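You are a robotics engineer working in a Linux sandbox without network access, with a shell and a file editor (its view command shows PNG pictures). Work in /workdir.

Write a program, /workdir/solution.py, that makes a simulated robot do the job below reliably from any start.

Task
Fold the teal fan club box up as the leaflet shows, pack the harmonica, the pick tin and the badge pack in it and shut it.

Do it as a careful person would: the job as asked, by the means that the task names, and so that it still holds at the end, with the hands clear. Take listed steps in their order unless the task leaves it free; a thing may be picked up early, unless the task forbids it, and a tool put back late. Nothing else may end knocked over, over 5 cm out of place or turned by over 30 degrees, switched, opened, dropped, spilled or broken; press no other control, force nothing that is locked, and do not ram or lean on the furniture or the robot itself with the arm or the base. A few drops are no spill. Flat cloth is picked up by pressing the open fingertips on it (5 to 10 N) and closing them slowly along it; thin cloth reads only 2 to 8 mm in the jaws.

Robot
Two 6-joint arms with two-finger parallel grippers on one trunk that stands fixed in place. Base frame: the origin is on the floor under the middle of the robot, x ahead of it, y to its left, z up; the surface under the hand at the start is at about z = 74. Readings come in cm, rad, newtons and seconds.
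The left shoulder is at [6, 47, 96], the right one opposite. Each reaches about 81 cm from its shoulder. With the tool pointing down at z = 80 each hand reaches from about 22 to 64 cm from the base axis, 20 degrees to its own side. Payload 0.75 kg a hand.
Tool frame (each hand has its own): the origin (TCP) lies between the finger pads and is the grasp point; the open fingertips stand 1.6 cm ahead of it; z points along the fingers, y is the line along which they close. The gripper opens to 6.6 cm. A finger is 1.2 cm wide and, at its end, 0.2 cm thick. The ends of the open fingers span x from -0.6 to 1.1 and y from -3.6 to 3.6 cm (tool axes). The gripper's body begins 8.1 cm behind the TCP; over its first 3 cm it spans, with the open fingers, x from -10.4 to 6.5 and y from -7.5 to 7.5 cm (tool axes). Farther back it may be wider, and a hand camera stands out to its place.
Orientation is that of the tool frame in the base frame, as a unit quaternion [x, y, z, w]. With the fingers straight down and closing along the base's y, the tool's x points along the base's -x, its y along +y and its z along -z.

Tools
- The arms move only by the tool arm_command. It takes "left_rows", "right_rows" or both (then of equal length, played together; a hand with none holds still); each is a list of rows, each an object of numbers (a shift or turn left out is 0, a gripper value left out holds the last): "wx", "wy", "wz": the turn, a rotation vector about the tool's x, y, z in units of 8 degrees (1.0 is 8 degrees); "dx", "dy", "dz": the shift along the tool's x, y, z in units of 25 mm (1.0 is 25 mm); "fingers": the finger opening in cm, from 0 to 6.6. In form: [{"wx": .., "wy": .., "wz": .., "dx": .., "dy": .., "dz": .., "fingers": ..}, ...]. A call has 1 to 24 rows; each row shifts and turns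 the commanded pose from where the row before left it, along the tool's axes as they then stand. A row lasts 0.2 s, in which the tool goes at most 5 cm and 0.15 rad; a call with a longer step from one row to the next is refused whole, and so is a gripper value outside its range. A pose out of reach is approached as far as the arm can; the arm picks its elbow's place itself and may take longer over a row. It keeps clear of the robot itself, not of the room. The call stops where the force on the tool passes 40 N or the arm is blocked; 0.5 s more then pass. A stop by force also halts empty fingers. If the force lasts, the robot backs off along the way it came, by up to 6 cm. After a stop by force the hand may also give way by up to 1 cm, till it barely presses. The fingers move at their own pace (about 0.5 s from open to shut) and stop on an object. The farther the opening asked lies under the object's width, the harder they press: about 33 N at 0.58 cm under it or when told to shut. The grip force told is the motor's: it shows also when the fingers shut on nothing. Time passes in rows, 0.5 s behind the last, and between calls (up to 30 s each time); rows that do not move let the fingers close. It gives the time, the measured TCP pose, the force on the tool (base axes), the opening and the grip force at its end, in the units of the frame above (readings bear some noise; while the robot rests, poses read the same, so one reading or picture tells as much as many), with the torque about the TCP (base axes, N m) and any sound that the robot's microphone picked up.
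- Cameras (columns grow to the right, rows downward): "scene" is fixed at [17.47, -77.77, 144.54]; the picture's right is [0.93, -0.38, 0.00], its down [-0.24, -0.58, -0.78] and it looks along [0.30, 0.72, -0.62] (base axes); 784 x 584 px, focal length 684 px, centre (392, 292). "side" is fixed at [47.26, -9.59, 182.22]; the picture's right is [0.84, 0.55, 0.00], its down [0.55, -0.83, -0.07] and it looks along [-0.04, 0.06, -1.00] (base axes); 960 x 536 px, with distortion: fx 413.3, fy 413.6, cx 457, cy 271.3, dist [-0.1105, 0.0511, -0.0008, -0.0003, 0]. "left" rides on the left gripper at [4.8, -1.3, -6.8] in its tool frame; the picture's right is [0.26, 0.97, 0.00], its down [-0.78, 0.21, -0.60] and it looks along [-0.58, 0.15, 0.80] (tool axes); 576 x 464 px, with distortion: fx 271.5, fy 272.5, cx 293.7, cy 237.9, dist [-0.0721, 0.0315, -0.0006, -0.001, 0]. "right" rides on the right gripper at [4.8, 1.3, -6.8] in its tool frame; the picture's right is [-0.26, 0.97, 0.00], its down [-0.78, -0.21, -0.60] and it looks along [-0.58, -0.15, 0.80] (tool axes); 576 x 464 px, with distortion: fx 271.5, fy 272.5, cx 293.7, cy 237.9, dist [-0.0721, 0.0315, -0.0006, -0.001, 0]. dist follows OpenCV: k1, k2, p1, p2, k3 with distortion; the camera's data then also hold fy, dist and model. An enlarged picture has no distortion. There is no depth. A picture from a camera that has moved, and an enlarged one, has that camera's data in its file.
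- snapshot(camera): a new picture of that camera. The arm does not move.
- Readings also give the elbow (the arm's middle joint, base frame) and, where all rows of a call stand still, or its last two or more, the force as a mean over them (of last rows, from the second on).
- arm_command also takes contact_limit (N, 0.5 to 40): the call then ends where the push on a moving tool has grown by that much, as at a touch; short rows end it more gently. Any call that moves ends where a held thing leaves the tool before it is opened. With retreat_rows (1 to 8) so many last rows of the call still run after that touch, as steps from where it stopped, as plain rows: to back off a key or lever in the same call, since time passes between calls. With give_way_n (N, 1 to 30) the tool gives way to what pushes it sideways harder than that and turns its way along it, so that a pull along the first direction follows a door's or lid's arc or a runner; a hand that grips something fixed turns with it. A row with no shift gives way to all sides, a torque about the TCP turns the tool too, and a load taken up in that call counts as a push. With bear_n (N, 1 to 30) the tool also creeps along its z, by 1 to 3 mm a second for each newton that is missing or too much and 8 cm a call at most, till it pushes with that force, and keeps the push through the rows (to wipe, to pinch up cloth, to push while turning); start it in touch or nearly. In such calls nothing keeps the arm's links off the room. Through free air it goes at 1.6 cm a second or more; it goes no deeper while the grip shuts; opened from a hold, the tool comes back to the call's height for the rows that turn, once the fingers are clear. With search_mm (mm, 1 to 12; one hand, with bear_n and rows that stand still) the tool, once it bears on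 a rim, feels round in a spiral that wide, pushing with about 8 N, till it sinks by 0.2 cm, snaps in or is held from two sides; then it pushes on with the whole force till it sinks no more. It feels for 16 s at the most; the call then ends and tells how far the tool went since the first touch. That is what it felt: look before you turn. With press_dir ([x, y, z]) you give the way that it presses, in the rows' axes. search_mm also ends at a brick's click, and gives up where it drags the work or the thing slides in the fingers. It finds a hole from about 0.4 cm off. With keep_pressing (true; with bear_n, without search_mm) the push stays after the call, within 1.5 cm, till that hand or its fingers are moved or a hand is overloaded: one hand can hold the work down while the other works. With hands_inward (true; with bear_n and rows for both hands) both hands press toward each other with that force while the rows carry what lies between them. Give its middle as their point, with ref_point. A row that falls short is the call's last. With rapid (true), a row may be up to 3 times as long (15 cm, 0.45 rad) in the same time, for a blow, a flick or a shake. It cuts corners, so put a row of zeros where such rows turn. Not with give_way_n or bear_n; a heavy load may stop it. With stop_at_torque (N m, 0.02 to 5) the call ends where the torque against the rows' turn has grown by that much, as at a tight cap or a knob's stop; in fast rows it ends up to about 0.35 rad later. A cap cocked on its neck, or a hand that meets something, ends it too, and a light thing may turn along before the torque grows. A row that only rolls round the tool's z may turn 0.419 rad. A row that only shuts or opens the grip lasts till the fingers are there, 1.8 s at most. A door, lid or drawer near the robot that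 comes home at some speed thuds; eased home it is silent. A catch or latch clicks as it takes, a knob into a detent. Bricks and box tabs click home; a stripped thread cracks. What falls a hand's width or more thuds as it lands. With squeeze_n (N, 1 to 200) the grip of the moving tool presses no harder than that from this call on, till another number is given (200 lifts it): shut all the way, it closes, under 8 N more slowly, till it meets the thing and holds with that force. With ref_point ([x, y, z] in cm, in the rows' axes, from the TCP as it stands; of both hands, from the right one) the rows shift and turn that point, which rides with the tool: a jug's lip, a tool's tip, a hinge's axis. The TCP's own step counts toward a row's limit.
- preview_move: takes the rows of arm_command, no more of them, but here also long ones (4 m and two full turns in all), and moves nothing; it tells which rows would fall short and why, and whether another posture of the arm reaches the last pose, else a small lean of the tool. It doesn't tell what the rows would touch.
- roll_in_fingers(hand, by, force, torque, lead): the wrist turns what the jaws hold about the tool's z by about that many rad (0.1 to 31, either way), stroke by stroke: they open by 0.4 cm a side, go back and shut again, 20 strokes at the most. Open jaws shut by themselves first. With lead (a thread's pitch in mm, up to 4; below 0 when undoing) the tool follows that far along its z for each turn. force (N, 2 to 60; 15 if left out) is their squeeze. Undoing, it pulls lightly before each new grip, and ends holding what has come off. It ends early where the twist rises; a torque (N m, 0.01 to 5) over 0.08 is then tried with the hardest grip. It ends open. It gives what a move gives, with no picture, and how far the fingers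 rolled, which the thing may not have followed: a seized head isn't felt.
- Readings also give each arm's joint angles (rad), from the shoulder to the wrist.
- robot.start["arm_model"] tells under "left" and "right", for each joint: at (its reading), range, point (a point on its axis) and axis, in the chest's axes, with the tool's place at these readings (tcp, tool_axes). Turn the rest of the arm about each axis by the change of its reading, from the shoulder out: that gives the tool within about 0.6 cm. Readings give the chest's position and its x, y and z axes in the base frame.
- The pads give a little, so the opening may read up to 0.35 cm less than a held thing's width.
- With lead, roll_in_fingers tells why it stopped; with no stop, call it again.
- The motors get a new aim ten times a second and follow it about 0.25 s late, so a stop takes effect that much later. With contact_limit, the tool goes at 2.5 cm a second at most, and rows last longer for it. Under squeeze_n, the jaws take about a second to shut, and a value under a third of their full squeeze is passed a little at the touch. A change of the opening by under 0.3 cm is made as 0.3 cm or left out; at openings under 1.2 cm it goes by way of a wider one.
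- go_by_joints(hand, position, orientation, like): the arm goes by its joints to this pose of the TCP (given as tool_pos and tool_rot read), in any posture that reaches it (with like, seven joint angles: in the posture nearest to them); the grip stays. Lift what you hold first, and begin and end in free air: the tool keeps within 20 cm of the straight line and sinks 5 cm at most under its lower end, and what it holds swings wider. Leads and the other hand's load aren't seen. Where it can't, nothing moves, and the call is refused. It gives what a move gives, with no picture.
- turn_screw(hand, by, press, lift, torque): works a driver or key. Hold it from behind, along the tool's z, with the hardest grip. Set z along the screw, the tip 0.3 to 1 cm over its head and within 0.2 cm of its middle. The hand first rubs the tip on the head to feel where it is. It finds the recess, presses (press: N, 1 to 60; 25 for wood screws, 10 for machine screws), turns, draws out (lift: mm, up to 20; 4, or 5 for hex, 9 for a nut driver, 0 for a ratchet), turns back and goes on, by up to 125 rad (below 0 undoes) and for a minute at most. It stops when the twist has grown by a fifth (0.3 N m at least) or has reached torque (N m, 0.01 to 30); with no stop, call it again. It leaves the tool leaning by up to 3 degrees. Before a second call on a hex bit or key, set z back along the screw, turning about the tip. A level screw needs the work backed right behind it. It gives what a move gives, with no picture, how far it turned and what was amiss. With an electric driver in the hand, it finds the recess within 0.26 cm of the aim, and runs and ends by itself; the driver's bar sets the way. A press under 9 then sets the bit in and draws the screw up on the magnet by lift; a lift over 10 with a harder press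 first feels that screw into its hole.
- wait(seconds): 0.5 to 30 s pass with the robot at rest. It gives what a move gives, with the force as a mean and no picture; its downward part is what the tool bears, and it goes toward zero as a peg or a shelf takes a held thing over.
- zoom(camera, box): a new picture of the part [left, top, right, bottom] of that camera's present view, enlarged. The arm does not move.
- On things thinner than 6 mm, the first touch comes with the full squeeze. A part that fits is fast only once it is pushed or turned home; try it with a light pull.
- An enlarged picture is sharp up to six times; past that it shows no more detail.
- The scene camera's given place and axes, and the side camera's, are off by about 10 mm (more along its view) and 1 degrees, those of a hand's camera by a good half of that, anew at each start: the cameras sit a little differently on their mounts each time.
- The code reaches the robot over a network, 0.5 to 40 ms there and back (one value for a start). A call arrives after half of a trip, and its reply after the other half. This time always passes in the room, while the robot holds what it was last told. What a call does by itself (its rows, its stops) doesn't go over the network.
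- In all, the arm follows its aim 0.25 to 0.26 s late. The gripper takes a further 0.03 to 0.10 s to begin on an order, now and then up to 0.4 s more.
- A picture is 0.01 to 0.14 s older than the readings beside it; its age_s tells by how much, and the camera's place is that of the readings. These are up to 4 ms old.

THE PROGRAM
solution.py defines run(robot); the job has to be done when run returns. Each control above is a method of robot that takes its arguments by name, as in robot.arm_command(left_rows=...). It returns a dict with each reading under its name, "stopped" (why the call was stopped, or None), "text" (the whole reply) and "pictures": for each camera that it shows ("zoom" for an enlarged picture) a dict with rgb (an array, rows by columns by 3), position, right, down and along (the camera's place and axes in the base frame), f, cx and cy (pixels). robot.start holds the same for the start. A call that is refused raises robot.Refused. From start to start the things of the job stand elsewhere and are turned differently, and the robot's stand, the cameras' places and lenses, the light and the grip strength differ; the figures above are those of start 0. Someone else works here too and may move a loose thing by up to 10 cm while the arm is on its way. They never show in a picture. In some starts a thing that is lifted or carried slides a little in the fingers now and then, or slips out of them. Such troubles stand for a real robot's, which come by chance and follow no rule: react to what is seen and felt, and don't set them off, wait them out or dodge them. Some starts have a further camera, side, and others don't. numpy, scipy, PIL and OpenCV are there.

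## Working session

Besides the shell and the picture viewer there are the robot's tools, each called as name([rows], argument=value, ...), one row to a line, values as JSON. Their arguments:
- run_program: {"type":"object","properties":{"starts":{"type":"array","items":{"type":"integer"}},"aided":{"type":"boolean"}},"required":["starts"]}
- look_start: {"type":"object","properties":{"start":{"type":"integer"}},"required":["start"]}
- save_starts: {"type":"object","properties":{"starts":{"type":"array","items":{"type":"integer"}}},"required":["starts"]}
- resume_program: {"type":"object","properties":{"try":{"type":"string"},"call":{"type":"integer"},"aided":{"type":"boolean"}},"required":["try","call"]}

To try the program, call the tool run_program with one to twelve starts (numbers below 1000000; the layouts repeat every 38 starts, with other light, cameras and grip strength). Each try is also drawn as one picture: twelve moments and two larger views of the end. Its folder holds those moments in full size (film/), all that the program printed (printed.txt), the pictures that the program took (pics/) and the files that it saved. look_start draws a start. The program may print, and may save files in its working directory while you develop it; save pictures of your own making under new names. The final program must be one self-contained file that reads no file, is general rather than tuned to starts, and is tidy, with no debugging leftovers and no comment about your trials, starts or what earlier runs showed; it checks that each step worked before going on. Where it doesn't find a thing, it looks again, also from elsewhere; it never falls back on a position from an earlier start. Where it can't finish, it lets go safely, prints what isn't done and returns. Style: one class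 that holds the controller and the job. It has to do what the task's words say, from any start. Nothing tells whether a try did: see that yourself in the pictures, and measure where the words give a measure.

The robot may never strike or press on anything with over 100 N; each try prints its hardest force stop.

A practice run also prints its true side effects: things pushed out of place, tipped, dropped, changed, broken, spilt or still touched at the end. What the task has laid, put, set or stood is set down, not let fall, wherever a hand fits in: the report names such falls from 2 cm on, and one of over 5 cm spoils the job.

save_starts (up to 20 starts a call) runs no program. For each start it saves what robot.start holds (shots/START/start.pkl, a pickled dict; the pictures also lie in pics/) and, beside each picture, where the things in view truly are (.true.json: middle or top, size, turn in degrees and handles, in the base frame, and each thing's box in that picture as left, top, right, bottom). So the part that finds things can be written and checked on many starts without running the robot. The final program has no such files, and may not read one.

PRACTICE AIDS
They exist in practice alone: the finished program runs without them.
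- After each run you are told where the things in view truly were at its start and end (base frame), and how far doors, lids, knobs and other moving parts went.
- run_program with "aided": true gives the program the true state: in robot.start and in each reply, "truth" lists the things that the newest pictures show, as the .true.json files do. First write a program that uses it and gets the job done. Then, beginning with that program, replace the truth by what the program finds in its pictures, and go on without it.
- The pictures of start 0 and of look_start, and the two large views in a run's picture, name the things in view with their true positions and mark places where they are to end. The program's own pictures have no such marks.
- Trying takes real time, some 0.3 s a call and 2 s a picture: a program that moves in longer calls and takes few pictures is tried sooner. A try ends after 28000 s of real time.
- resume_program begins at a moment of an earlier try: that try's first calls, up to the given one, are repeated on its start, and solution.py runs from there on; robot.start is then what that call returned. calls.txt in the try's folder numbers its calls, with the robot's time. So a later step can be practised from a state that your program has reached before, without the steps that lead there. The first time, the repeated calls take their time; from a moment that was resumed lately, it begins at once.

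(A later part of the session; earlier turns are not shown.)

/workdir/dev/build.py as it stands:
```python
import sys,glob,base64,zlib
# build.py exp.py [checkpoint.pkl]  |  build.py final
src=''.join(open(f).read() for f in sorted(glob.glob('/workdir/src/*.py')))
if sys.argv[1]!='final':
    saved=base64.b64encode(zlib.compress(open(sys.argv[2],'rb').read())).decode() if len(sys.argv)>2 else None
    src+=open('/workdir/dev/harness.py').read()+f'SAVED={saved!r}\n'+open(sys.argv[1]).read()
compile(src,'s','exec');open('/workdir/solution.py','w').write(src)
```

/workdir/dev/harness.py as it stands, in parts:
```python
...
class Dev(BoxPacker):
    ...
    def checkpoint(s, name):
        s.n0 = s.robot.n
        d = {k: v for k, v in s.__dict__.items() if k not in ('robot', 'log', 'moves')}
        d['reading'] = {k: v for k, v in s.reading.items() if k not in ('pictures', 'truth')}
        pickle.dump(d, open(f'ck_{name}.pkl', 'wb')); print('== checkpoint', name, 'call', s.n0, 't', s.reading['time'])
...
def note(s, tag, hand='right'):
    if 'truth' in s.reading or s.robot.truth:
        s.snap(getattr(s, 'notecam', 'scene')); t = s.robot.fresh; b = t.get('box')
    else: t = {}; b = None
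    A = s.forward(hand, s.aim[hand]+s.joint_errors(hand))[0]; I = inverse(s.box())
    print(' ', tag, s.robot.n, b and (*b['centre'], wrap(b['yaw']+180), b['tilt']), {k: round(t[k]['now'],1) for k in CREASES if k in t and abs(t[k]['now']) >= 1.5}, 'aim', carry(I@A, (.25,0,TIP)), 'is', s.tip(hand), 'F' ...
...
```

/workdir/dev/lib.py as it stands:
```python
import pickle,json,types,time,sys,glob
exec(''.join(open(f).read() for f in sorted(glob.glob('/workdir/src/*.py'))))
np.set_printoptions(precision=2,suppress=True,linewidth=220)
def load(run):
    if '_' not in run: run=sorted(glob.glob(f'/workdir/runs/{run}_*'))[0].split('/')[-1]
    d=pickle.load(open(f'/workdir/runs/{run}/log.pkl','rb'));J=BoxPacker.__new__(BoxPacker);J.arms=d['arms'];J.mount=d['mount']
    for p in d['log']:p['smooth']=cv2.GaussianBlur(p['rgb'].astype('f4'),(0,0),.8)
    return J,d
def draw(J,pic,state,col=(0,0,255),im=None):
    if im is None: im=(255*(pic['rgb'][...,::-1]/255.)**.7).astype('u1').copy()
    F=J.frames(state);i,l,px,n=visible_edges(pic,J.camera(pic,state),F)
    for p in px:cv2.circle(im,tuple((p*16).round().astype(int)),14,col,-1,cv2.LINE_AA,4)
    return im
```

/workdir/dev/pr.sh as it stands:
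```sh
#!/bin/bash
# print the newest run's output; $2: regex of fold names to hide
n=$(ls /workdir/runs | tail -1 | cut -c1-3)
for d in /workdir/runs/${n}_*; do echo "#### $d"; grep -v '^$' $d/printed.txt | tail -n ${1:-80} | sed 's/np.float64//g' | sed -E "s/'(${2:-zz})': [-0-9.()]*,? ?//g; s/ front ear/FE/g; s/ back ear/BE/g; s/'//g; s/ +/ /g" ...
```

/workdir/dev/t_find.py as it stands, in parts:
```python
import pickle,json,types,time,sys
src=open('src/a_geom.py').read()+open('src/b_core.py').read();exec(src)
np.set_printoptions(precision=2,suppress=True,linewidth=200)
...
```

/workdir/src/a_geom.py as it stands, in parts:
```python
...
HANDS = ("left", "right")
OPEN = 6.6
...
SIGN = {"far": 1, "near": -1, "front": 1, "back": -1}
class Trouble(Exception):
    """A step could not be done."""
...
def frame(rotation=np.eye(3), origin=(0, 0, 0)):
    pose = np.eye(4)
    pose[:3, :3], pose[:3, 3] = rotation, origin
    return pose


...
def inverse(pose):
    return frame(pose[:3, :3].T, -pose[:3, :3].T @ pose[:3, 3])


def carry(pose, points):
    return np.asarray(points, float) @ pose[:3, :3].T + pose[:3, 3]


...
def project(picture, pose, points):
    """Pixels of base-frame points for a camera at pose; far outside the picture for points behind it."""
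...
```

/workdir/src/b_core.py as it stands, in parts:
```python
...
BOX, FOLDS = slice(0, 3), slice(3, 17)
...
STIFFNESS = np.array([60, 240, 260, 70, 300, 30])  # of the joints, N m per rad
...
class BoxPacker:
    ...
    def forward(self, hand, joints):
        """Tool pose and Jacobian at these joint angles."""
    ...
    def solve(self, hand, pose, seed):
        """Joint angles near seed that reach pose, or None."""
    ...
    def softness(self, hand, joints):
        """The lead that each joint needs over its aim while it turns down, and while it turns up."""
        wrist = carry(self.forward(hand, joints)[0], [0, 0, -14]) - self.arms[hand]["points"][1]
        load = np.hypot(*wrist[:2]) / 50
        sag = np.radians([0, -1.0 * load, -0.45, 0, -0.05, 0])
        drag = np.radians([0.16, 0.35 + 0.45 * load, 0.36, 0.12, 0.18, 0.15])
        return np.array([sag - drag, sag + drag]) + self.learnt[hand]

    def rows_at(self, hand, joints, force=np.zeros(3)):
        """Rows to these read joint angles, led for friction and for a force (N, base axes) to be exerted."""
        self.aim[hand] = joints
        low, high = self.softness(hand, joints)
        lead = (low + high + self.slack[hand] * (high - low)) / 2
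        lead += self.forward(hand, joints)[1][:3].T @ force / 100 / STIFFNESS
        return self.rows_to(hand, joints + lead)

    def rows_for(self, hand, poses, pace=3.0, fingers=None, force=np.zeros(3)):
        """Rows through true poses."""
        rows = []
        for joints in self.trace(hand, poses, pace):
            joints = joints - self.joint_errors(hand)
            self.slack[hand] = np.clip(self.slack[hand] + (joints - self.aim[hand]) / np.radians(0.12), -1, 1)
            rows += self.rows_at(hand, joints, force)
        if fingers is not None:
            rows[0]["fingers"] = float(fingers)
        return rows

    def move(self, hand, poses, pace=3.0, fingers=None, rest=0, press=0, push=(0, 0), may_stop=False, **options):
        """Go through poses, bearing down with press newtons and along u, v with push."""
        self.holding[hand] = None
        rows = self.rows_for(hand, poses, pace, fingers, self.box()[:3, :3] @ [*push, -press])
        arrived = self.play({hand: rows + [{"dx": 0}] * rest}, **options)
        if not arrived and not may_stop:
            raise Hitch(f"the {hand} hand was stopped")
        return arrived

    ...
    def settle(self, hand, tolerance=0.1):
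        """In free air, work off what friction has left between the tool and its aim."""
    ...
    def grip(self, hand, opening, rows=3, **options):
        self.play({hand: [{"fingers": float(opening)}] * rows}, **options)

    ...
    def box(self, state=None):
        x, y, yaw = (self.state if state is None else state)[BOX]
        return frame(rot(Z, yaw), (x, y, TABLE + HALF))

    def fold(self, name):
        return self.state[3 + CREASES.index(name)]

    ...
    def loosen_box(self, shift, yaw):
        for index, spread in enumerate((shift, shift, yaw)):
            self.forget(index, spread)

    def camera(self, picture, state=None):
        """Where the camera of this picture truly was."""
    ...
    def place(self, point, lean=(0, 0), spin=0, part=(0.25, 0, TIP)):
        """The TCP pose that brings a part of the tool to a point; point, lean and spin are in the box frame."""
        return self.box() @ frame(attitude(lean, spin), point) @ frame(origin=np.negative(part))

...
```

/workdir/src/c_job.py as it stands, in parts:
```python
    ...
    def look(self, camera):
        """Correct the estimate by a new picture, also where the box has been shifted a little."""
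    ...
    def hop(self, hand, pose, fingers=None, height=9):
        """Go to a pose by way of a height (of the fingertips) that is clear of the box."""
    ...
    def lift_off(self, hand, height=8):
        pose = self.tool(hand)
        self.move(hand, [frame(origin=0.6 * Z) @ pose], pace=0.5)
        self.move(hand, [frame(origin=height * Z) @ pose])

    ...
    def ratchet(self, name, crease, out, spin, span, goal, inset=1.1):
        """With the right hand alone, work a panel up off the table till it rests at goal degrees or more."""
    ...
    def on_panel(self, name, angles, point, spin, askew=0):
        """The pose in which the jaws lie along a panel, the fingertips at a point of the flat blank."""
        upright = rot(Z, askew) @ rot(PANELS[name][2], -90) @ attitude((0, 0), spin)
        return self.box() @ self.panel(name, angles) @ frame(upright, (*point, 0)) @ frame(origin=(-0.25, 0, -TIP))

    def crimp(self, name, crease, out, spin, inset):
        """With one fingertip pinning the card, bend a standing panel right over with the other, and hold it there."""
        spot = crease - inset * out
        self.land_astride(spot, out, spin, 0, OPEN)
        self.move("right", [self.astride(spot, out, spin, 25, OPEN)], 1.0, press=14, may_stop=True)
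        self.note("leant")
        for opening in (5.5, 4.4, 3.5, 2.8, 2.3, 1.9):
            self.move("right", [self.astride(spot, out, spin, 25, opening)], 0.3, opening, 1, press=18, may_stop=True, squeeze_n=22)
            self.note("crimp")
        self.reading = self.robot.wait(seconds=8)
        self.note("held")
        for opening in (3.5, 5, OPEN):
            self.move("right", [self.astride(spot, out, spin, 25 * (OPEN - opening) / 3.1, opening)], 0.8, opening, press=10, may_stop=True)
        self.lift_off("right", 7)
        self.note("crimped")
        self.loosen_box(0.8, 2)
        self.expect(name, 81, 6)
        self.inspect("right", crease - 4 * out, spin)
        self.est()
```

```bash
cd /workdir; dev/pr.sh 90 'near back ear|far back ear|front|top|inner|near|far|near front ear|far front ear'
```

```text
#### /workdir/runs/056_start2
 slid 522 (38.2, -10.0, 74.1, 0.0, 0) {} aim [ 0.33 -3.14 7. ] is [ 0.41 -3.19 6.91] F [ 0. -0. -4.] w 6.59 0.0
== checkpoint lidflat call 522 t 722.2
 closed 530 (38.2, -10.0, 74.1, 0.0, 0) {} aim [ -0. -31.57 0.06] is [ 0.04 -31.45 -0.12] F [-5. -1. 15.] w 5.33 6.9
 rolled 534 (38.2, -10.0, 74.2, 0.0, 0) {flap: 33.8, } aim [ 0.02 -31.2 1.36] is [ 0.05 -31.11 1.12] F [-1. -6. 14.] w 5.0 5.6
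 rest 537 (38.2, -9.6, 74.2, 0.0, 0) {flap: 11.5, } aim [ 0.03 -32.08 0.17] is [ -0.11 -32.03 0.04] F [ 4. 0. -1.] w 6.03 0.1
 closed 539 (38.3, -10.0, 74.1, 0.0, 0) {flap: 12.2, } aim [ 0.03 -32.08 0.17] is [ -0.13 -32.22 0.07] F [ 4. -0. 2.] w 3.7 4.6
 rolled 543 (38.3, -9.9, 74.2, -1.0, 0) {flap: 60.3, } aim [ -0.12 -31.52 1.73] is [ -0.15 -31.17 1.69] F [-1. -4. 17.] w 3.66 7.8
 rest 546 (38.2, -10.2, 74.2, -1.0, 0) {flap: 26.6, } aim [ -0.16 -32.63 0.17] is [ -0.24 -32.6 0.04] F [ 4. 1. -0.] w 4.88 0.3
 closed 548 (38.2, -10.8, 74.2, -1.0, 0) {flap: 29.0, } aim [ -0.16 -32.63 0.17] is [ -0.21 -32.7 0.19] F [2. 1. 6.] w 3.15 9.6
 rolled 552 (38.2, -10.8, 74.2, -1.0, 0) {flap: 83.2, } aim [ -0.2 -32.09 1.53] is [ -0.12 -31.54 1.81] F [-5. -3. 24.] w 2.63 13.9
 rest 555 (38.1, -11.1, 74.2, -1.0, 0) {flap: 39.7, } aim [ -0.12 -33.14 0.17] is [ -0.2 -32.91 0.01] F [6. 1. 2.] w 4.4 0.2
 closed 557 (38.0, -13.2, 74.2, -1.0, 0) {flap: 88.5, } aim [ -0.12 -33.14 0.17] is [ -0.37 -33.13 0.01] F [ 1. 1. -1.] w 0.22 13.9
 rolled 561 (37.9, -13.0, 74.2, -1.0, 0) {flap: 121.6, } aim [ -0.37 -33.05 0.4 ] is [ -0.46 -32.92 0.17] F [-0. -6. 12.] w 0.26 15.1
 rest 564 (38.0, -13.1, 74.2, -1.0, 0) {flap: 63.0, } aim [ -0.46 -34.73 0.17] is [ -0.57 -34.6 0.01] F [5. 1. 2.] w 3.33 0.0
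 lifted 571 (38.0, -12.5, 74.2, -1.0, 0) {flap: 62.9, } aim [ 0.57 -23.25 11. ] is [ 0.46 -23.27 10.89] F [-6. -2. -0.] w 6.59 0.1
== checkpoint flap call 571 t 793.2
 closed 577 (38.0, -12.5, 74.2, -1.0, 0) {flap: 62.9, } aim [ 9.54 -21.5 0.06] is [ 9.19 -21.48 -0.16] F [-5. -1. 18.] w 5.62 5.9
 rolled 581 (38.0, -12.5, 74.2, -1.0, 0) {flap: 62.9, far wing: 36.0} aim [ 8.93 -21.47 1.41] is [ 8.77 -21.48 1.14] F [ 8. 1. 11.] w 5.33 6.2
 rest 584 (37.4, -12.5, 74.2, -2.0, 0) {flap: 62.8, far wing: 14.4} aim [ 9.74 -21.46 0.17] is [ 9.78 -21.52 -0.01] F [-6. -1. 14.] w 6.29 0.0
 closed 586 (38.0, -12.4, 74.2, -2.0, 0) {flap: 62.8, far wing: 14.5} aim [ 9.74 -21.46 0.17] is [ 9.44 -21.38 -0.08] F [-8. -1. 17.] w 4.29 5.4
 rolled 590 (38.0, -12.3, 74.2, -3.0, 0) {flap: 62.8, far wing: 63.2} aim [ 8.65 -21.39 1.95] is [ 8.39 -21.24 1.58] F [ 4. 2. 19.] w 3.81 7.6
 rest 593 (37.7, -12.4, 74.2, -2.0, 0) {flap: 62.8, far wing: 29.0} aim [ 9.89 -21.19 0.17] is [ 9.72 -21.29 -0.05] F [-7. -3. 15.] w 5.11 0.9
 closed 595 (38.0, -12.5, 74.2, -1.0, 0) {flap: 62.8, far wing: 26.5} aim [ 9.89 -21.19 0.17] is [ 9.49 -21.07 -0.07] F [-9. -2. 17.] w 3.51 11.0
 rolled 599 (38.0, -12.5, 74.2, -2.0, 0) {flap: 62.8, far wing: 77.5} aim [ 8.82 -21.07 1.66] is [ 8.67 -20.87 1.46] F [ 0. 0. 24.] w 3.26 13.0
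 rest 602 (37.6, -12.7, 74.2, 0.0, 0) {flap: 62.8, far wing: 38.2} aim [ 10.12 -20.87 0.17] is [ 9.75 -20.94 -0.04] F [-7. -2. 14.] w 4.59 1.5
 closed 604 (39.4, -12.4, 74.2, -1.0, 0) {flap: 62.7, far wing: 74.8} aim [ 10.12 -20.87 0.17] is [ 9.64 -20.69 -0.06] F [-7. -2. 17.] w 1.04 7.5
 rolled 608 (39.6, -12.3, 74.2, -2.0, 0) {flap: 62.7, far wing: 128.3} aim [ 9.4 -20.69 0.73] is [ 9.11 -20.55 0.18] F [ 6. 3. 18.] w 0.26 15.3
 rest 611 (39.0, -12.5, 74.2, 0.0, 0) {flap: 62.7, far wing: 67.9} aim [ 10.9 -20.55 0.17] is [ 10.6 -20.58 -0.04] F [-9. -3. 16.] w 3.29 1.7
 lifted 618 (38.5, -12.4, 74.2, -2.0, 0) {flap: 62.6, far wing: 67.9} aim [ 3.55 -21.57 11. ] is [ 3.69 -21.43 11.13] F [ 7. 2. -0.] w 6.59 0.0
== checkpoint farwing call 618 t 861.9
 leant 624 (38.5, -12.4, 74.2, -2.0, 0) {flap: 62.6, far wing: 67.9} aim [ 7.69 -21.5 1.67] is [ 7.33 -21.6 1.43] F [-1. 2. 10.] w 6.55 0.2
 crimp 626 (38.4, -12.4, 74.2, -3.0, 0) {flap: 62.6, far wing: 68.8} aim [ 7.19 -21.5 1.44] is [ 7.02 -21.67 1.24] F [6. 0. 6.] w 5.44 0.0
 crimp 628 (38.2, -12.2, 74.2, -4.0, 0) {flap: 62.6, far wing: 72.7} aim [ 6.69 -21.5 1.21] is [ 6.65 -21.76 1.01] F [6. 2. 6.] w 4.37 0.0
 crimp 630 (38.0, -12.1, 74.2, -5.0, 0) {flap: 62.5, far wing: 75.5} aim [ 6.28 -21.5 1.02] is [ 6.32 -21.88 0.82] F [6. 2. 8.] w 3.51 0.1
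 crimp 632 (37.8, -12.0, 74.2, -7.0, 0) {flap: 62.5, far wing: 77.7} aim [ 5.96 -21.5 0.87] is [ 6.04 -21.92 0.68] F [6. 2. 7.] w 2.77 0.1
 crimp 634 (37.7, -12.0, 74.2, -7.0, 0) {flap: 62.5, far wing: 82.6} aim [ 5.74 -21.5 0.76] is [ 5.78 -21.9 0.57] F [6. 2. 8.] w 2.18 0.2
 crimp 636 (37.7, -12.0, 74.2, -7.0, 0) {flap: 62.5, far wing: 89.6} aim [ 5.56 -21.5 0.68] is [ 5.57 -21.9 0.45] F [5. 0. 8.] w 1.74 0.1
 held 638 (37.7, -11.9, 74.2, -7.0, 0) {flap: 62.5, far wing: 89.7} aim [ 5.56 -21.5 0.68] is [ 5.52 -21.89 0.44] F [ 4. -0. 8.] w 1.74 0.1
 crimped 644 (37.2, -11.7, 74.2, -7.0, 0) {flap: 62.5, far wing: 67.9} aim [ 7.43 -21.61 6.9 ] is [ 7.31 -21.56 6.82] F [-1. -0. -4.] w 6.55 0.1
 est [ 38.02 -11.72 -7.19] {flap: (61.7), far wing: (67.9)}
 NOTE call 650 right hand out of reach, approached as far as the arm can: row 1 (row 1: the arm would meet the robots body; short by 0.6 cm and 0.017 rad)
Traceback (most recent call last):
 File "solution.py", line 1236, in run
 try: experiment(j)
 ~~~~~~~~~~^^^
 File "solution.py", line 1262, in experiment
 j.ratchet(n+ wing,7.82*out+(0,-21.5),out,90,4.05,55)
 ~~~~~~~~~^^^^^^^^^^^^^^^^^^^^^^^^^^^^^^^^^^^^^^^^^^^^^
 File "solution.py", line 905, in ratchet
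 self.land_astride(crease - inset * out, out, spin, tilt * (angle < 4), min(OPEN, span + inset + 0.5))
 ~~~~~~~~~~~~~~~~~^^^^^^^^^^^^^^^^^^^^^^^^^^^^^^^^^^^^^^^^^^^^^^^^^^^^^^^^^^^^^^^^^^^^^^^^^^^^^^^^^^^^
 File "solution.py", line 874, in land_astride
 self.bear_on("right", self.astride(spot, out, spin, tilt, opening), 10)
 ~~~~~~~~~~~~^^^^^^^^^^^^^^^^^^^^^^^^^^^^^^^^^^^^^^^^^^^^^^^^^^^^^^^^^^^
 File "solution.py", line 834, in bear_on
 self.pin(hand, pose, press)
 ~~~~~~~~^^^^^^^^^^^^^^^^^^^
 File "solution.py", line 538, in pin
 if not self.move(hand, [pose], 0.5, rest=1, press=press, may_stop=True):
 ~~~~~~~~~^^^^^^^^^^^^^^^^^^^^^^^^^^^^^^^^^^^^^^^^^^^^^^^^^^^^^^^
 File "solution.py", line 532, in move
 arrived = self.play({hand: rows + [{"dx": 0}] * rest}, **options)
 File "solution.py", line 1209, in play
 ok = BoxPacker.play(s, rows, **o)
 File "solution.py", line 453, in play
 raise Hitch("a pose was out of reach")
<run_path>.Hitch: a pose was out of reach
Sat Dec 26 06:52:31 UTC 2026
```

```bash
cd /workdir; cat dev/moves.py; python3 dev/moves.py 056 619 640; python3 - <<'E'
import sys;sys.path.insert(0,'/workdir/dev')
from lib import *
J,d=load('056');ims=[]
for c in (622,624,630,636):
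    p=min(d['log'],key=lambda p:abs(p['call']-c))
    im=(255*(p['rgb'][...,::-1]/255.)**.7).astype('u1')
    if p['camera']=='scene':
        c=project(p,J.camera(p,p['state']),carry(J.box(p['state']),[[4,-21,4]]))[0];h=90
        im=cv2.warpAffine(im,np.array([[232/h,0,288-232/h*c[0]],[0,232/h,232-232/h*c[1]]]),(576,464),flags=cv2.INTER_CUBIC)
    ims.append(im)
cv2.imwrite('/tmp/a.png',np.vstack([np.hstack(ims[:2]),np.hstack(ims[2:])]))
E
```

```text
import sys;sys.path.insert(0,'/workdir/dev')
from lib import *
J,d=load(sys.argv[1]);a,b=map(int,sys.argv[2:4])
L={p['call']:p for p in d['log']};st=d['log'][0]['state']
ev=sorted([(m[0],0,m) for m in d['moves']]+[(p['call'],1,p) for p in d['log']],key=lambda e:e[:2])
for c,k,m in ev:
    if k: st=m.get('after',m['state'])
    if not a<=c<=b: continue
    if k:
        t=m['truth'].get('box');print(c,m['camera'],m.get('n'),'est',st[:3],t and (t['centre'],wrap(t['yaw']+180)))
    else:
        h=m[1];e=st[ERRORS[h]][:6];A=J.forward(h,m[2]+e)[0];T=J.forward(h,m[4]+e)[0]
        print(c,h,'aim',carry(A,(.25,0,TIP)),'is',carry(T,(.25,0,TIP)),'F',np.round(m[7][:3]))
619 right aim [ 46.66 -34.16  78.32] is [ 46.64 -34.07  78.25] F [1. 1. 2.]
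620 right True est [ 39.28 -12.41  -1.69] ([38.5, -12.4, 74.2], -2.0)
621 right aim [ 46.66 -34.14  74.92] is [ 46.62 -34.07  74.91] F [2. 0. 2.]
622 right aim [ 46.66 -34.14  74.32] is [ 46.27 -34.24  74.12] F [-1. -1. 17.]
623 right aim [ 46.33 -34.13  75.82] is [ 45.97 -34.21  75.59] F [-0.  2. 10.]
624 scene None est [ 39.28 -12.41  -1.69] ([38.5, -12.4, 74.2], -2.0)
625 right aim [ 45.83 -34.12  75.59] is [ 45.68 -34.29  75.42] F [6. 0. 6.]
626 scene None est [ 39.28 -12.41  -1.69] ([38.4, -12.4, 74.2], -3.0)
627 right aim [ 45.33 -34.1   75.36] is [ 45.27 -34.36  75.17] F [6. 2. 6.]
628 scene None est [ 39.28 -12.41  -1.69] ([38.2, -12.2, 74.2], -4.0)
629 right aim [ 44.92 -34.09  75.17] is [ 44.91 -34.49  74.95] F [6. 2. 8.]
630 scene None est [ 39.28 -12.41  -1.69] ([38.0, -12.1, 74.2], -5.0)
631 right aim [ 44.61 -34.08  75.02] is [ 44.68 -34.54  74.83] F [6. 1. 7.]
632 scene None est [ 39.28 -12.41  -1.69] ([37.8, -12.0, 74.2], -7.0)
633 right aim [ 44.38 -34.07  74.91] is [ 44.41 -34.48  74.72] F [6. 2. 8.]
634 scene None est [ 39.28 -12.41  -1.69] ([37.7, -12.0, 74.2], -7.0)
635 right aim [ 44.2  -34.07  74.83] is [ 44.21 -34.49  74.62] F [ 5. -0.  8.]
636 scene None est [ 39.28 -12.41  -1.69] ([37.7, -12.0, 74.2], -7.0)
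638 scene None est [ 39.28 -12.41  -1.69] ([37.7, -11.9, 74.2], -7.0)
639 right aim [ 44.92 -34.09  75.17] is [ 44.68 -34.27  75.03] F [-5. -3.  2.]
640 right aim [ 45.79 -34.11  74.93] is [ 45.33 -34.22  74.66] F [-10.  -3.  20.]
```

View /tmp/a.png

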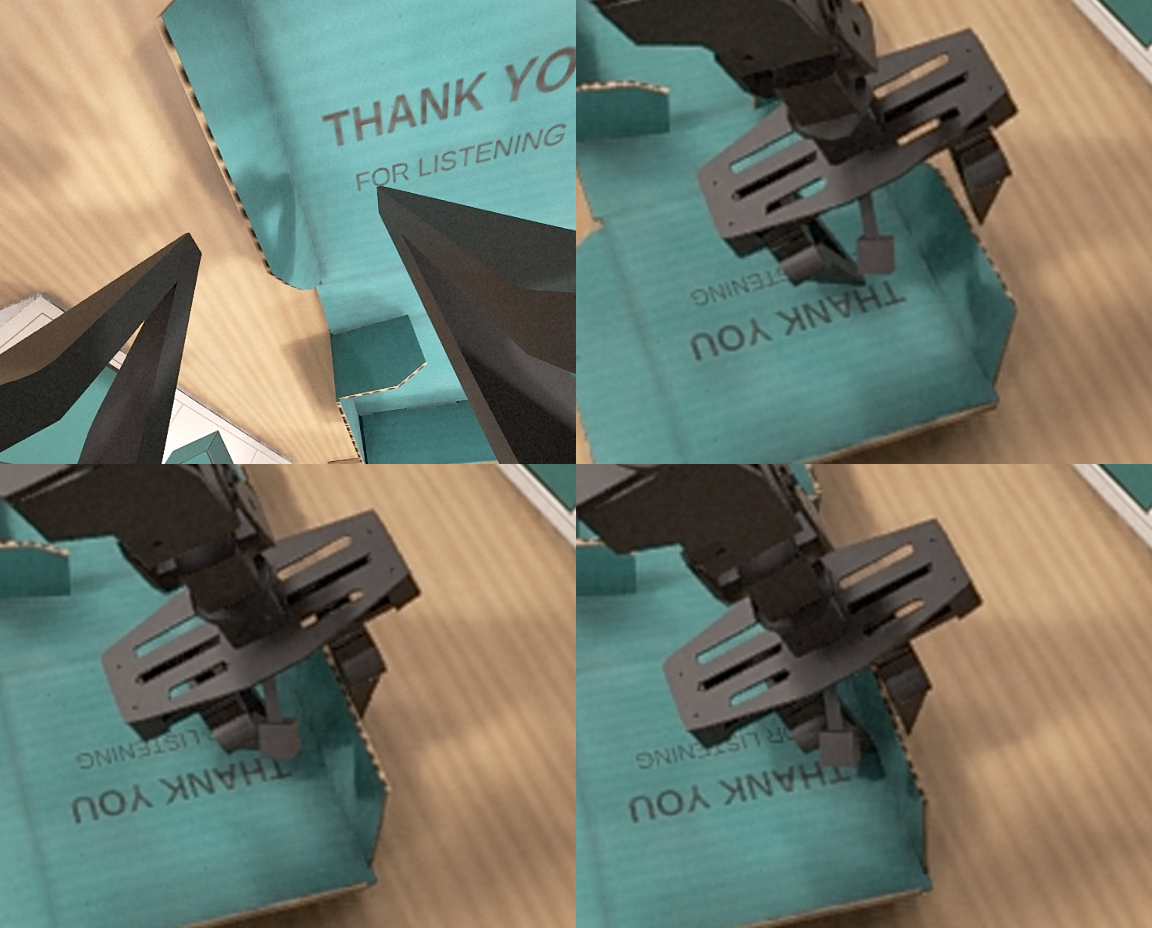

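```bash
cd /workdir; cat > dev/leads.py <<'E'
import sys;sys.path.insert(0,'/workdir/dev')
from lib import *
J,d=load(sys.argv[1]);a,b=map(int,sys.argv[2:4]);J.learnt={h:np.zeros((2,6)) for h in HANDS};last={}
for c,h,aim,slack,q,T,C,F in d['moves']:
    if a<=c<=b:
        qc=J.solve(h,C,q);lo,hi=J.softness(h,q);Jm=J.forward(h,q)[1]
        dq=np.degrees(q-last.get(h,q))
        net=(qc-q-(lo+hi)/2)*STIFFNESS
        print(c,h[0],'dq',dq[:5],'slack',slack[:5],'tau',net[:5],'fric',((hi-lo)/2*STIFFNESS)[:3],'Jz',Jm[2,:5]/100,'F',np.round(F[:3]))
    last[h]=q
E
python3 dev/leads.py 056 619 640 | sed -E 's/ +/ /g'
```

```text
619 r dq [-2.12 14.09 -7.16 -0.11 -6.82] slack [-1. 1. 1. 0.35 -1. ] tau [-0.39 2.46 2.07 0.33 -1.08] fric [0.17 3.07 1.63] Jz [ 0. -0.42 -0.22 0. 0.01] F [1. 1. 2.]
621 r dq [ 0. 4.18 0.57 0. -4.81] slack [-0.73 1. 1. 0.32 -1. ] tau [-0.31 3.05 1.48 0.32 -0.85] fric [0.17 3.07 1.63] Jz [ 0. -0.42 -0.2 0. 0.01] F [2. 0. 2.]
622 r dq [-0.17 0.92 0.29 0.29 -0.46] slack [-0.73 1. 1. 0.31 -1. ] tau [-0.13 6.75 2.23 -0.03 -2.77] fric [0.17 3.06 1.63] Jz [ 0. -0.42 -0.2 0. 0.01] F [-1. -1. 17.]
623 r dq [ 5.39 -9.63 21.6 -47.9 -30.71] slack [ 1. -1. 1. -1. -1.] tau [ 0.12 2.64 2.91 -0.15 -0.29] fric [0.17 2.82 1.63] Jz [ 0. -0.41 -0.23 -0.02 -0.02] F [-0. 2. 10.]
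625 r dq [ 0. -0.06 0.8 -2.58 -0.69] slack [ 1. -1. 1. -1. -1.] tau [ 0.5 4.13 4.74 -0.75 0.9 ] fric [0.17 2.81 1.63] Jz [ 0. -0.4 -0.23 -0.02 -0.02] F [6. 0. 6.]
627 r dq [ 0.29 0.06 0.74 -2.69 -0.11] slack [ 1. -1. 1. -1. -1.] tau [ 0.59 3.57 5.84 -1.58 -0.77] fric [0.17 2.79 1.63] Jz [ 0. -0.4 -0.22 -0.02 -0.01] F [6. 2. 6.]
629 r dq [ 0.11 0. 0.97 -4.53 -0.52] slack [ 1. -1. 1. -1. -1.] tau [0.79 3.35 5.05 0.4 0.24] fric [0.17 2.78 1.63] Jz [ 0. -0.4 -0.22 -0.02 -0.01] F [6. 2. 8.]
631 r dq [ 0.17 0. 0.52 -2.46 -0.11] slack [ 1. -1. 1. -1. -1.] tau [ 0.87 3.22 5.49 0.49 -0.32] fric [0.17 2.77 1.63] Jz [ 0. -0.39 -0.22 -0.02 -0. ] F [6. 1. 7.]
633 r dq [ 0.34 0. 0.52 -2.52 -0.06] slack [ 1. -1. 1. -1. -1.] tau [ 0.69 3.14 5.14 1.45 -0.8 ] fric [0.17 2.76 1.63] Jz [ 0. -0.39 -0.21 -0.02 0. ] F [6. 2. 8.]
635 r dq [0.06 0. 0.17 0.8 0. ] slack [ 1. -1. 1. -1. -1.] tau [ 0.79 3.11 5.93 -1.29 -1.35] fric [0.17 2.75 1.63] Jz [ 0. -0.39 -0.21 -0.02 0. ] F [ 5. -0. 8.]
639 r dq [-0.17 -0.29 -0.92 4.53 0.17] slack [-1. -0.67 -1. 1. 1. ] tau [ 0.04 2.27 -1.29 0.08 2.09] fric [0.17 2.77 1.63] Jz [ 0. -0.4 -0.22 -0.02 -0.01] F [-5. -3. 2.]
640 r dq [ -3.09 3.32 -11. 45.78 13.92] slack [-1. 1. -1. 1. 1.] tau [-0.36 6.22 -0.84 0.52 -1.4 ] fric [0.17 2.91 1.63] Jz [ 0. -0.4 -0.21 -0.01 -0.03] F [-10. -3. 20.]
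```

```bash
cd /workdir; python3 - <<'E'
s=open('src/b_core.py').read()
s=s.replace('''    def rows_for(self, hand, poses, pace=3.0, fingers=None, force=np.zeros(3)):
        """Rows through true poses."""''','''    def rows_for(self, hand, poses, pace=3.0, fingers=None, force=np.zeros(3), firm=False):
        """Rows through true poses.  If firm, the shoulder's friction is never counted on to help with the force."""''')
s=s.replace('''            rows += self.rows_at(hand, joints, force)
        if fingers''','''            if firm:
                self.slack[hand][1] = 1
            rows += self.rows_at(hand, joints, force)
        if fingers''')
s=s.replace("press=0, push=(0, 0), may_stop=False, **options):","press=0, push=(0, 0), firm=False, may_stop=False,\n             **options):")
s=s.replace("self.box()[:3, :3] @ [*push, -press])","self.box()[:3, :3] @ [*push, -press], firm)")
open('src/b_core.py','w').write(s)
s=open('src/c_job.py').read()
s=s.replace("1.0, press=14, may_stop=True)\n        self.note(\"leant\")","1.0, press=10, firm=True, may_stop=True)\n        self.note(\"leant\")")
s=s.replace("0.3, opening, 1, press=18, may_stop=True, squeeze_n=22)","0.3, opening, 1, press=15, firm=True, may_stop=True, squeeze_n=22)")
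s+='''
    def steer(self, x, y, yaw=0, name="near", v=0.0):
        """Pinch a standing side with the right hand and bring the box to a place."""
        def at(angle):
            return self.on_panel(name, {name: angle}, (SIGN[name] * 10.4, v), -90)

        goal = np.array([x, y, yaw])
        for attempt in range(6):
            self.hop("right", frame(origin=6 * Z) @ at(max(80, self.fold(name))), OPEN)
            self.look("right")
            start = self.state[BOX].copy()
            if (abs(goal - start) < np.multiply((0.8, 0.8, 2.5), 1 + attempt / 3)).all():
                return
            hold = at(max(80, self.fold(name)))
            self.move("right", [hold], 1.5, rest=1)
            self.settle("right")
            self.grip("right", 0, 6, squeeze_n=25)
            self.note("pinched")
            hold = inverse(self.box()) @ hold
            self.move("right", [self.box(start + share * (goal - start)) @ hold for share in np.linspace(0, 1, 7)[1:]], 1.0, rest=2)
            self.settle("right", 0.2)
            self.note("steered")
            self.state[BOX] = goal
            self.loosen_box(0.8, 3)
            self.grip("right", 4)
            self.lift_off("right", 5)
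        raise Trouble("the box could not be brought into reach")
'''
open('src/c_job.py','w').write(s)
E
cat > dev/e20.py <<'E'
def experiment(j):
    j.crimp('far wing',np.array([7.82,-21.5]),np.array([1.,0]),90,3.1)
    j.steer(40.5,-11)
    j.note('steered')
    out=np.array([-1.,0])
    j.ratchet('near wing',7.82*out+(0,-21.5),out,90,4.05,55)
    j.checkpoint('nearwing')
    j.crimp('near wing',7.82*out+(0,-21.5),out,90,3.1)
    j.steer(35,-10)
    j.note('steered')
    j.checkpoint('wings')
E
python3 dev/build.py dev/e20.py runs/056_start2/ck_farwing.pkl;  python3 dev/mock.py 2 | cut -c1-150 | tail -29
```

```text
== checkpoint nearwing call 675 t 68.9
== checkpoint wings call 709 t 107.00000000000001
ok 709 107
```

resume_program(try="056_start2", call=618, aided=true)

```text
start 2: the program ran to its end; ended at 1069 s after 170 calls; force stops 0; side effects: none; picture: runs/057_start2/film.png
truly, at the start (base frame, cm): teal fan club box middle [39.8, -9.8, 74.1], turned 174.0 degrees; harmonica middle [49.1, 19.6, 75.8], turned 95.0 degrees; teal fan club box inside top [39.8, -9.9, 74.3], turned 174.0 degrees; pick tin middle [41.1, 18.8, 75.8], turned 95.0 degrees; badge pack middle [31.6, 18.0, 75.9], turned 95.0 degrees; teal fan club box right side middle [29.2, -8.7, 74.1], turned to -0.0 degrees (shut 90.0, open 0.0); teal fan club box right front ear middle [30.3, 2.5, 74.1], turned to -0.0 degrees (shut 90.0, open 0.0); teal fan club box right back ear middle [28.1, -19.8, 74.1], turned to 0.0 degrees (shut 90.0, open 0.0); picking board middle [39.6, 18.7, 74.4], turned 95.0 degrees; teal fan club box front wall middle [40.9, 1.3, 74.1], turned to -0.0 degrees (shut 90.0, open 0.0); teal fan club box back wall middle [38.7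, -20.9, 74.1], turned to -0.0 degrees (shut 90.0, open 0.0); teal fan club box wall top middle [41.2, 4.2, 74.1], turned to -0.0 degrees (shut 90.0, open 0.0); teal fan club box inner wall middle [41.5, 7.0, 74.1], turned to 0.0 degrees (shut 90.0, open 0.0); teal fan club box left side middle [50.4, -10.8, 74.1], turned to -0.0 degrees (shut 90.0, open 0.0); teal fan club box right lid wing middle [28.0, -30.9, 74.1], turned to 0.0 degrees (shut 90.0, open 0.0); teal fan club box left front ear middle [51.5, 0.4, 74.1], turned to -0.0 degrees (shut 90.0, open 0.0)
truly, at the end (base frame, cm): teal fan club box middle [34.2, -10.1, 74.2], turned 179.0 degrees; harmonica middle [49.1, 19.6, 75.8], turned 95.0 degrees; teal fan club box inside top [34.2, -10.3, 74.3], turned 179.0 degrees; pick tin middle [41.1, 18.8, 75.8], turned 95.0 degrees; badge pack middle [31.6, 18.0, 75.9], turned 95.0 degrees; teal fan club box right side middle [26.0, -10.0, 76.7], turned to 88.7 degrees (shut 90.0, open 0.0); teal fan club box right front ear middle [29.0, -1.7, 76.7], turned to 89.6 degrees (shut 90.0, open 0.0); teal fan club box right back ear middle [28.7, -19.0, 76.7], turned to 78.4 degrees (shut 90.0, open 0.0); teal fan club box wall top middle [34.3, -1.8, 79.2], turned to 79.3 degrees (shut 90.0, open 0.0); teal fan club box inner wall middle [34.3, -2.2, 76.8], turned to 99.7 degrees (shut 90.0, open 0.0); teal fan club box front wall middle [34.3, -1.5, 76.7], turned to 89.5 degrees (shut 90.0, open 0.0); teal fan club box back wall middle [34.1, -21.3, 74.2], turned to -0.0 degrees (shut 90.0, open 0.0); teal fan club box left back ear middle [39.6, -19.0, 76.7], turned to 79.2 degrees (shut 90.0, open 0.0); teal fan club box left side middle [42.4, -10.2,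 76.7], turned to 88.7 degrees (shut 90.0, open 0.0); teal fan club box right lid wing middle [25.4, -32.2, 75.9], turned to 64.0 degrees (shut 90.0, open 0.0); teal fan club box lid middle [34.0, -32.0, 74.1], turned to 0.0 degrees (shut 90.0, open 0.0)
truly, parts that move: teal fan club box right side turns from 90 (shut) to 0 (open) degrees: -0 at the start, -0 to 88.8 on the way, 88.7 at the end; teal fan club box right front ear turns from 90 (shut) to 0 (open) degrees: -0 at the start, -0 to 89.6 on the way, 89.6 at the end; teal fan club box right back ear turns from 90 (shut) to 0 (open) degrees: 0 at the start, 0 to 78.6 on the way, 78.4 at the end; teal fan club box front wall turns from 90 (shut) to 0 (open) degrees: -0 at the start, -0 to 89.5 on the way, 89.5 at the end; teal fan club box back wall turns from 90 (shut) to 0 (open) degrees: -0 at the start, -0.9 to 0.2 on the way, -0 at the end; teal fan club box wall top turns from 90 (shut) to 0 (open) degrees: -0 at the start, -0 to 79.8 on the way, 79.3 at the end; teal fan club box inner wall turns from 90 (shut) to 0 (open) degrees: 0 at the start, 0 to 99.7 on the way, 99.7 at the end; teal fan club box left side turns from 90 (shut) to 0 (open) degrees: -0 at the start, -0 to 88.8 on the way, 88.7 at the end
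```

```bash
cd /workdir; dev/pr.sh 90 'near back ear|far back ear|front|top|inner|near|far|near front ear|far front ear|flap'
```

```text
#### /workdir/runs/057_start2
 leant 624 (38.5, -12.4, 74.2, -2.0, 0) {far wing: 67.9} aim [ 7.69 -21.5 1.67] is [ 7.31 -21.51 1.4 ] F [-5. -1. 21.] w 6.55 0.1
 crimp 626 (38.6, -12.4, 74.2, -2.0, 0) {far wing: 75.2} aim [ 7.19 -21.5 1.44] is [ 7.16 -21.49 1.23] F [ 0. 1. 20.] w 5.44 0.1
 crimp 628 (38.6, -12.4, 74.2, -2.0, 0) {far wing: 90.3} aim [ 6.69 -21.5 1.21] is [ 6.82 -21.52 1. ] F [ 3. 2. 16.] w 4.33 0.1
 crimp 630 (38.6, -12.4, 74.2, -2.0, 0) {far wing: 102.0} aim [ 6.28 -21.5 1.02] is [ 6.5 -21.51 0.82] F [ 5. 2. 16.] w 3.4 0.0
 crimp 632 (38.6, -12.4, 74.2, -2.0, 0) {far wing: 113.0} aim [ 5.96 -21.5 0.87] is [ 6.27 -21.52 0.67] F [ 7. 3. 14.] w 2.74 0.1
 crimp 634 (38.6, -12.4, 74.2, -2.0, 0) {far wing: 122.8} aim [ 5.74 -21.5 0.76] is [ 6.16 -21.52 0.62] F [ 9. 2. 12.] w 2.41 1.9
 crimp 636 (38.6, -12.4, 74.2, -2.0, 0) {far wing: 135.2} aim [ 5.56 -21.5 0.68] is [ 5.99 -21.54 0.5 ] F [ 9. 2. 13.] w 2.04 2.9
 held 638 (38.5, -12.4, 74.2, -2.0, 0) {far wing: 137.8} aim [ 5.56 -21.5 0.68] is [ 5.9 -21.55 0.52] F [ 8. 1. 14.] w 1.96 1.9
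 crimped 644 (38.0, -12.4, 74.2, -2.0, 0) {far wing: 81.4} aim [ 7.59 -21.54 6.95] is [ 7.44 -21.5 6.9 ] F [-1. -2. -4.] w 6.59 0.1
 est [ 38.75 -12.4 -2.14] {far wing: (81.5)}
 pinched 656 (37.8, -12.3, 74.1, -2.0, 0) {} aim [-8.19 -0. 2.25] is [-8.27 0.01 2.11] F [2. 1. 4.] w 0.18 26.8
 steered 659 (39.8, -11.1, 74.3, 0.0, 0) {} aim [-6.44 1.13 2.25] is [-6.3 1.11 2.23] F [-3. -6. 2.] w 0.18 27.2
 steered 665 (39.8, -11.1, 74.2, 0.0, 0) {} aim [-8.22 -0.04 8.25] is [-8.03 -0.1 8.27] F [-0. 1. -4.] w 6.59 0.1
 closed 672 (39.7, -11.1, 74.2, 0.0, 0) {far wing: 81.4} aim [ -9.54 -21.5 0.06] is [ -9.54 -21.65 -0.04] F [-1. -1. 15.] w 4.7 4.7
 rolled 676 (39.6, -11.2, 74.2, 0.0, 0) {near wing: 4.5, far wing: 81.4} aim [ -9.32 -21.66 1.23] is [ -9.12 -21.76 0.85] F [-3. -0. 6.] w 3.55 0.1
 rest 679 (39.6, -11.2, 74.2, -1.0, 0) {near wing: 4.5, far wing: 81.3} aim [-10.52 -21.75 0.17] is [-10.57 -21.75 0.07] F [ 5. 3. -3.] w 5.51 0.3
 lifted 686 (39.7, -11.2, 74.2, 0.0, 0) {near wing: 4.5, far wing: 81.3} aim [ -3.71 -21.15 11. ] is [ -3.59 -21.07 10.93] F [-5. -2. -0.] w 6.59 0.2
 closed 692 (39.6, -11.2, 74.2, 0.0, 0) {near wing: 4.7, far wing: 81.3} aim [ -9.55 -21.5 0.17] is [ -9.5 -21.56 0.05] F [-1. -2. 13.] w 4.85 7.7
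 rolled 696 (39.7, -11.1, 74.2, 0.0, 0) {near wing: 21.6, far wing: 81.2} aim [ -8.62 -21.58 2.16] is [ -8.57 -21.93 1.35] F [-6. -2. 3.] w 3.0 0.1
 rest 699 (41.5, -11.3, 74.5, -1.0, 2) {near wing: 7.5, far wing: 81.2} aim [-10.48 -21.94 0.17] is [-10.35 -21.88 0.17] F [5. 2. 0.] w 5.33 0.0
 lifted 706 (41.7, -11.2, 74.2, 0.0, 0) {near wing: 16.3, far wing: 81.2} aim [ -5.76 -21.54 11. ] is [ -5.82 -21.64 10.97] F [-4. -2. -0.] w 6.59 0.0
 closed 712 (41.5, -11.2, 74.2, 0.0, 0) {near wing: 16.4, far wing: 81.2} aim [ -9.55 -21.5 0.17] is [ -9.42 -21.65 0.03] F [ 4. -2. 15.] w 4.66 7.4
 rolled 716 (41.6, -11.2, 74.2, 0.0, 0) {near wing: 66.0, far wing: 81.2} aim [ -8.56 -21.66 2.09] is [ -8.82 -21.66 1.61] F [-9. -1. 13.] w 3.74 7.8
 rest 719 (41.6, -11.2, 74.2, 0.0, 0) {near wing: 30.9, far wing: 81.2} aim [-10.25 -21.67 0.17] is [-10.17 -21.69 0.06] F [ 6. 3. -1.] w 4.88 0.4
 closed 721 (41.4, -11.3, 74.2, -2.0, 0) {near wing: 33.5, far wing: 81.2} aim [-10.25 -21.67 0.17] is [-10.24 -21.69 0.19] F [-0. -1. 5.] w 3.11 10.5
 rolled 725 (41.4, -11.3, 74.2, -2.0, 0) {near wing: 82.7, far wing: 81.2} aim [ -9.64 -21.7 1.51] is [ -9.36 -21.83 1.45] F [-4. -0. 20.] w 2.96 12.9
 rest 728 (41.2, -11.4, 74.2, -2.0, 0) {near wing: 40.0, far wing: 81.2} aim [-10.81 -21.84 0.17] is [-10.64 -21.87 0.05] F [6. 1. 0.] w 4.48 0.7
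 closed 730 (39.3, -11.2, 74.2, -2.0, 0) {near wing: 84.3, far wing: 81.1} aim [-10.81 -21.84 0.17] is [-10.68 -21.83 0.06] F [ 2. 1. -0.] w 0.3 12.2
 rolled 734 (39.2, -11.2, 74.2, -2.0, 0) {near wing: 121.3, far wing: 81.1} aim [-10.59 -21.83 0.43] is [-10.56 -21.88 0.14] F [-8. -2. 17.] w 0.3 17.6
 rest 737 (39.5, -11.2, 74.2, -2.0, 0) {near wing: 62.8, far wing: 81.1} aim [-12.33 -21.88 0.17] is [-12.1 -21.81 0.04] F [5. 1. 2.] w 3.26 0.1
 lifted 744 (39.6, -11.2, 74.2, -2.0, 0) {near wing: 62.5, far wing: 81.1} aim [ -1.23 -21.54 11. ] is [ -1.28 -21.4 10.92] F [-6. -2. -0.] w 6.59 0.0
== checkpoint nearwing call 744 t 1018.9
 leant 752 (39.6, -11.2, 74.2, -2.0, 0) {near wing: 62.5, far wing: 81.1} aim [ -7.69 -21.5 1.67] is [ -7.92 -21.81 1.47] F [-7. -4. 11.] w 6.47 0.1
 crimp 754 (39.5, -11.2, 74.2, -2.0, 0) {near wing: 62.6, far wing: 81.1} aim [ -7.19 -21.5 1.44] is [ -7.74 -21.79 1.25] F [-11. -5. 20.] w 5.44 0.0
 crimp 756 (39.7, -11.0, 74.2, -1.0, 0) {near wing: 75.3, far wing: 81.1} aim [ -6.69 -21.5 1.2 ] is [ -7.42 -21.74 1.02] F [-11. -4. 18.] w 4.22 0.1
 crimp 758 (39.8, -10.9, 74.2, 0.0, 0) {near wing: 80.6, far wing: 81.1} aim [ -6.28 -21.5 1.01] is [ -7.22 -21.7 0.8 ] F [-13. -5. 20.] w 3.29 0.0
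 crimp 760 (39.8, -10.9, 74.2, 0.0, 0) {near wing: 90.8, far wing: 81.1} aim [ -5.97 -21.5 0.87] is [ -6.92 -21.67 0.66] F [-13. -4. 20.] w 2.63 0.1
 crimp 762 (39.8, -10.9, 74.2, 0.0, 0) {near wing: 97.5, far wing: 81.1} aim [ -5.74 -21.5 0.76] is [ -6.7 -21.67 0.55] F [-13. -4. 19.] w 2.15 0.1
 crimp 764 (39.8, -10.9, 74.2, 0.0, 0) {near wing: 103.9, far wing: 81.1} aim [ -5.56 -21.5 0.68] is [ -6.47 -21.66 0.46] F [-12. -4. 18.] w 1.66 0.1
 held 766 (40.0, -10.9, 74.2, 0.0, 0) {near wing: 104.0, far wing: 81.0} aim [ -5.56 -21.5 0.68] is [ -6.35 -21.62 0.46] F [-10. -3. 16.] w 1.66 0.0
 crimped 772 (41.0, -10.9, 74.2, -1.0, 0) {near wing: 64.0, far wing: 81.0} aim [ -7.99 -21.56 7.08] is [ -7.95 -21.6 7.16] F [-1. -1. -4.] w 6.55 0.1
 est [ 41.72 -10.89 -0.51] {near wing: (64.8), far wing: (81.0)}
 pinched 780 (40.8, -10.9, 74.2, 0.0, 0) {near wing: 64.0, } aim [-8.19 -0. 2.25] is [-8.26 -0.05 2.24] F [1. 0. 5.] w 0.18 27.0
 steered 782 (34.2, -10.1, 74.2, -1.0, 0) {near wing: 64.0, } aim [-14.88 0.73 2.25] is [-14.8 0.69 2.24] F [ 4. 6. -2.] w 0.18 27.1
 steered 788 (34.2, -10.1, 74.2, -1.0, 0) {near wing: 64.0, } aim [-8.15 -0.07 8.25] is [-8.18 -0.01 8.18] F [ 0. -0. -5.] w 6.59 0.0
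== checkpoint wings call 788 t 1069.3
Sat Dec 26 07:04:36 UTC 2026
```

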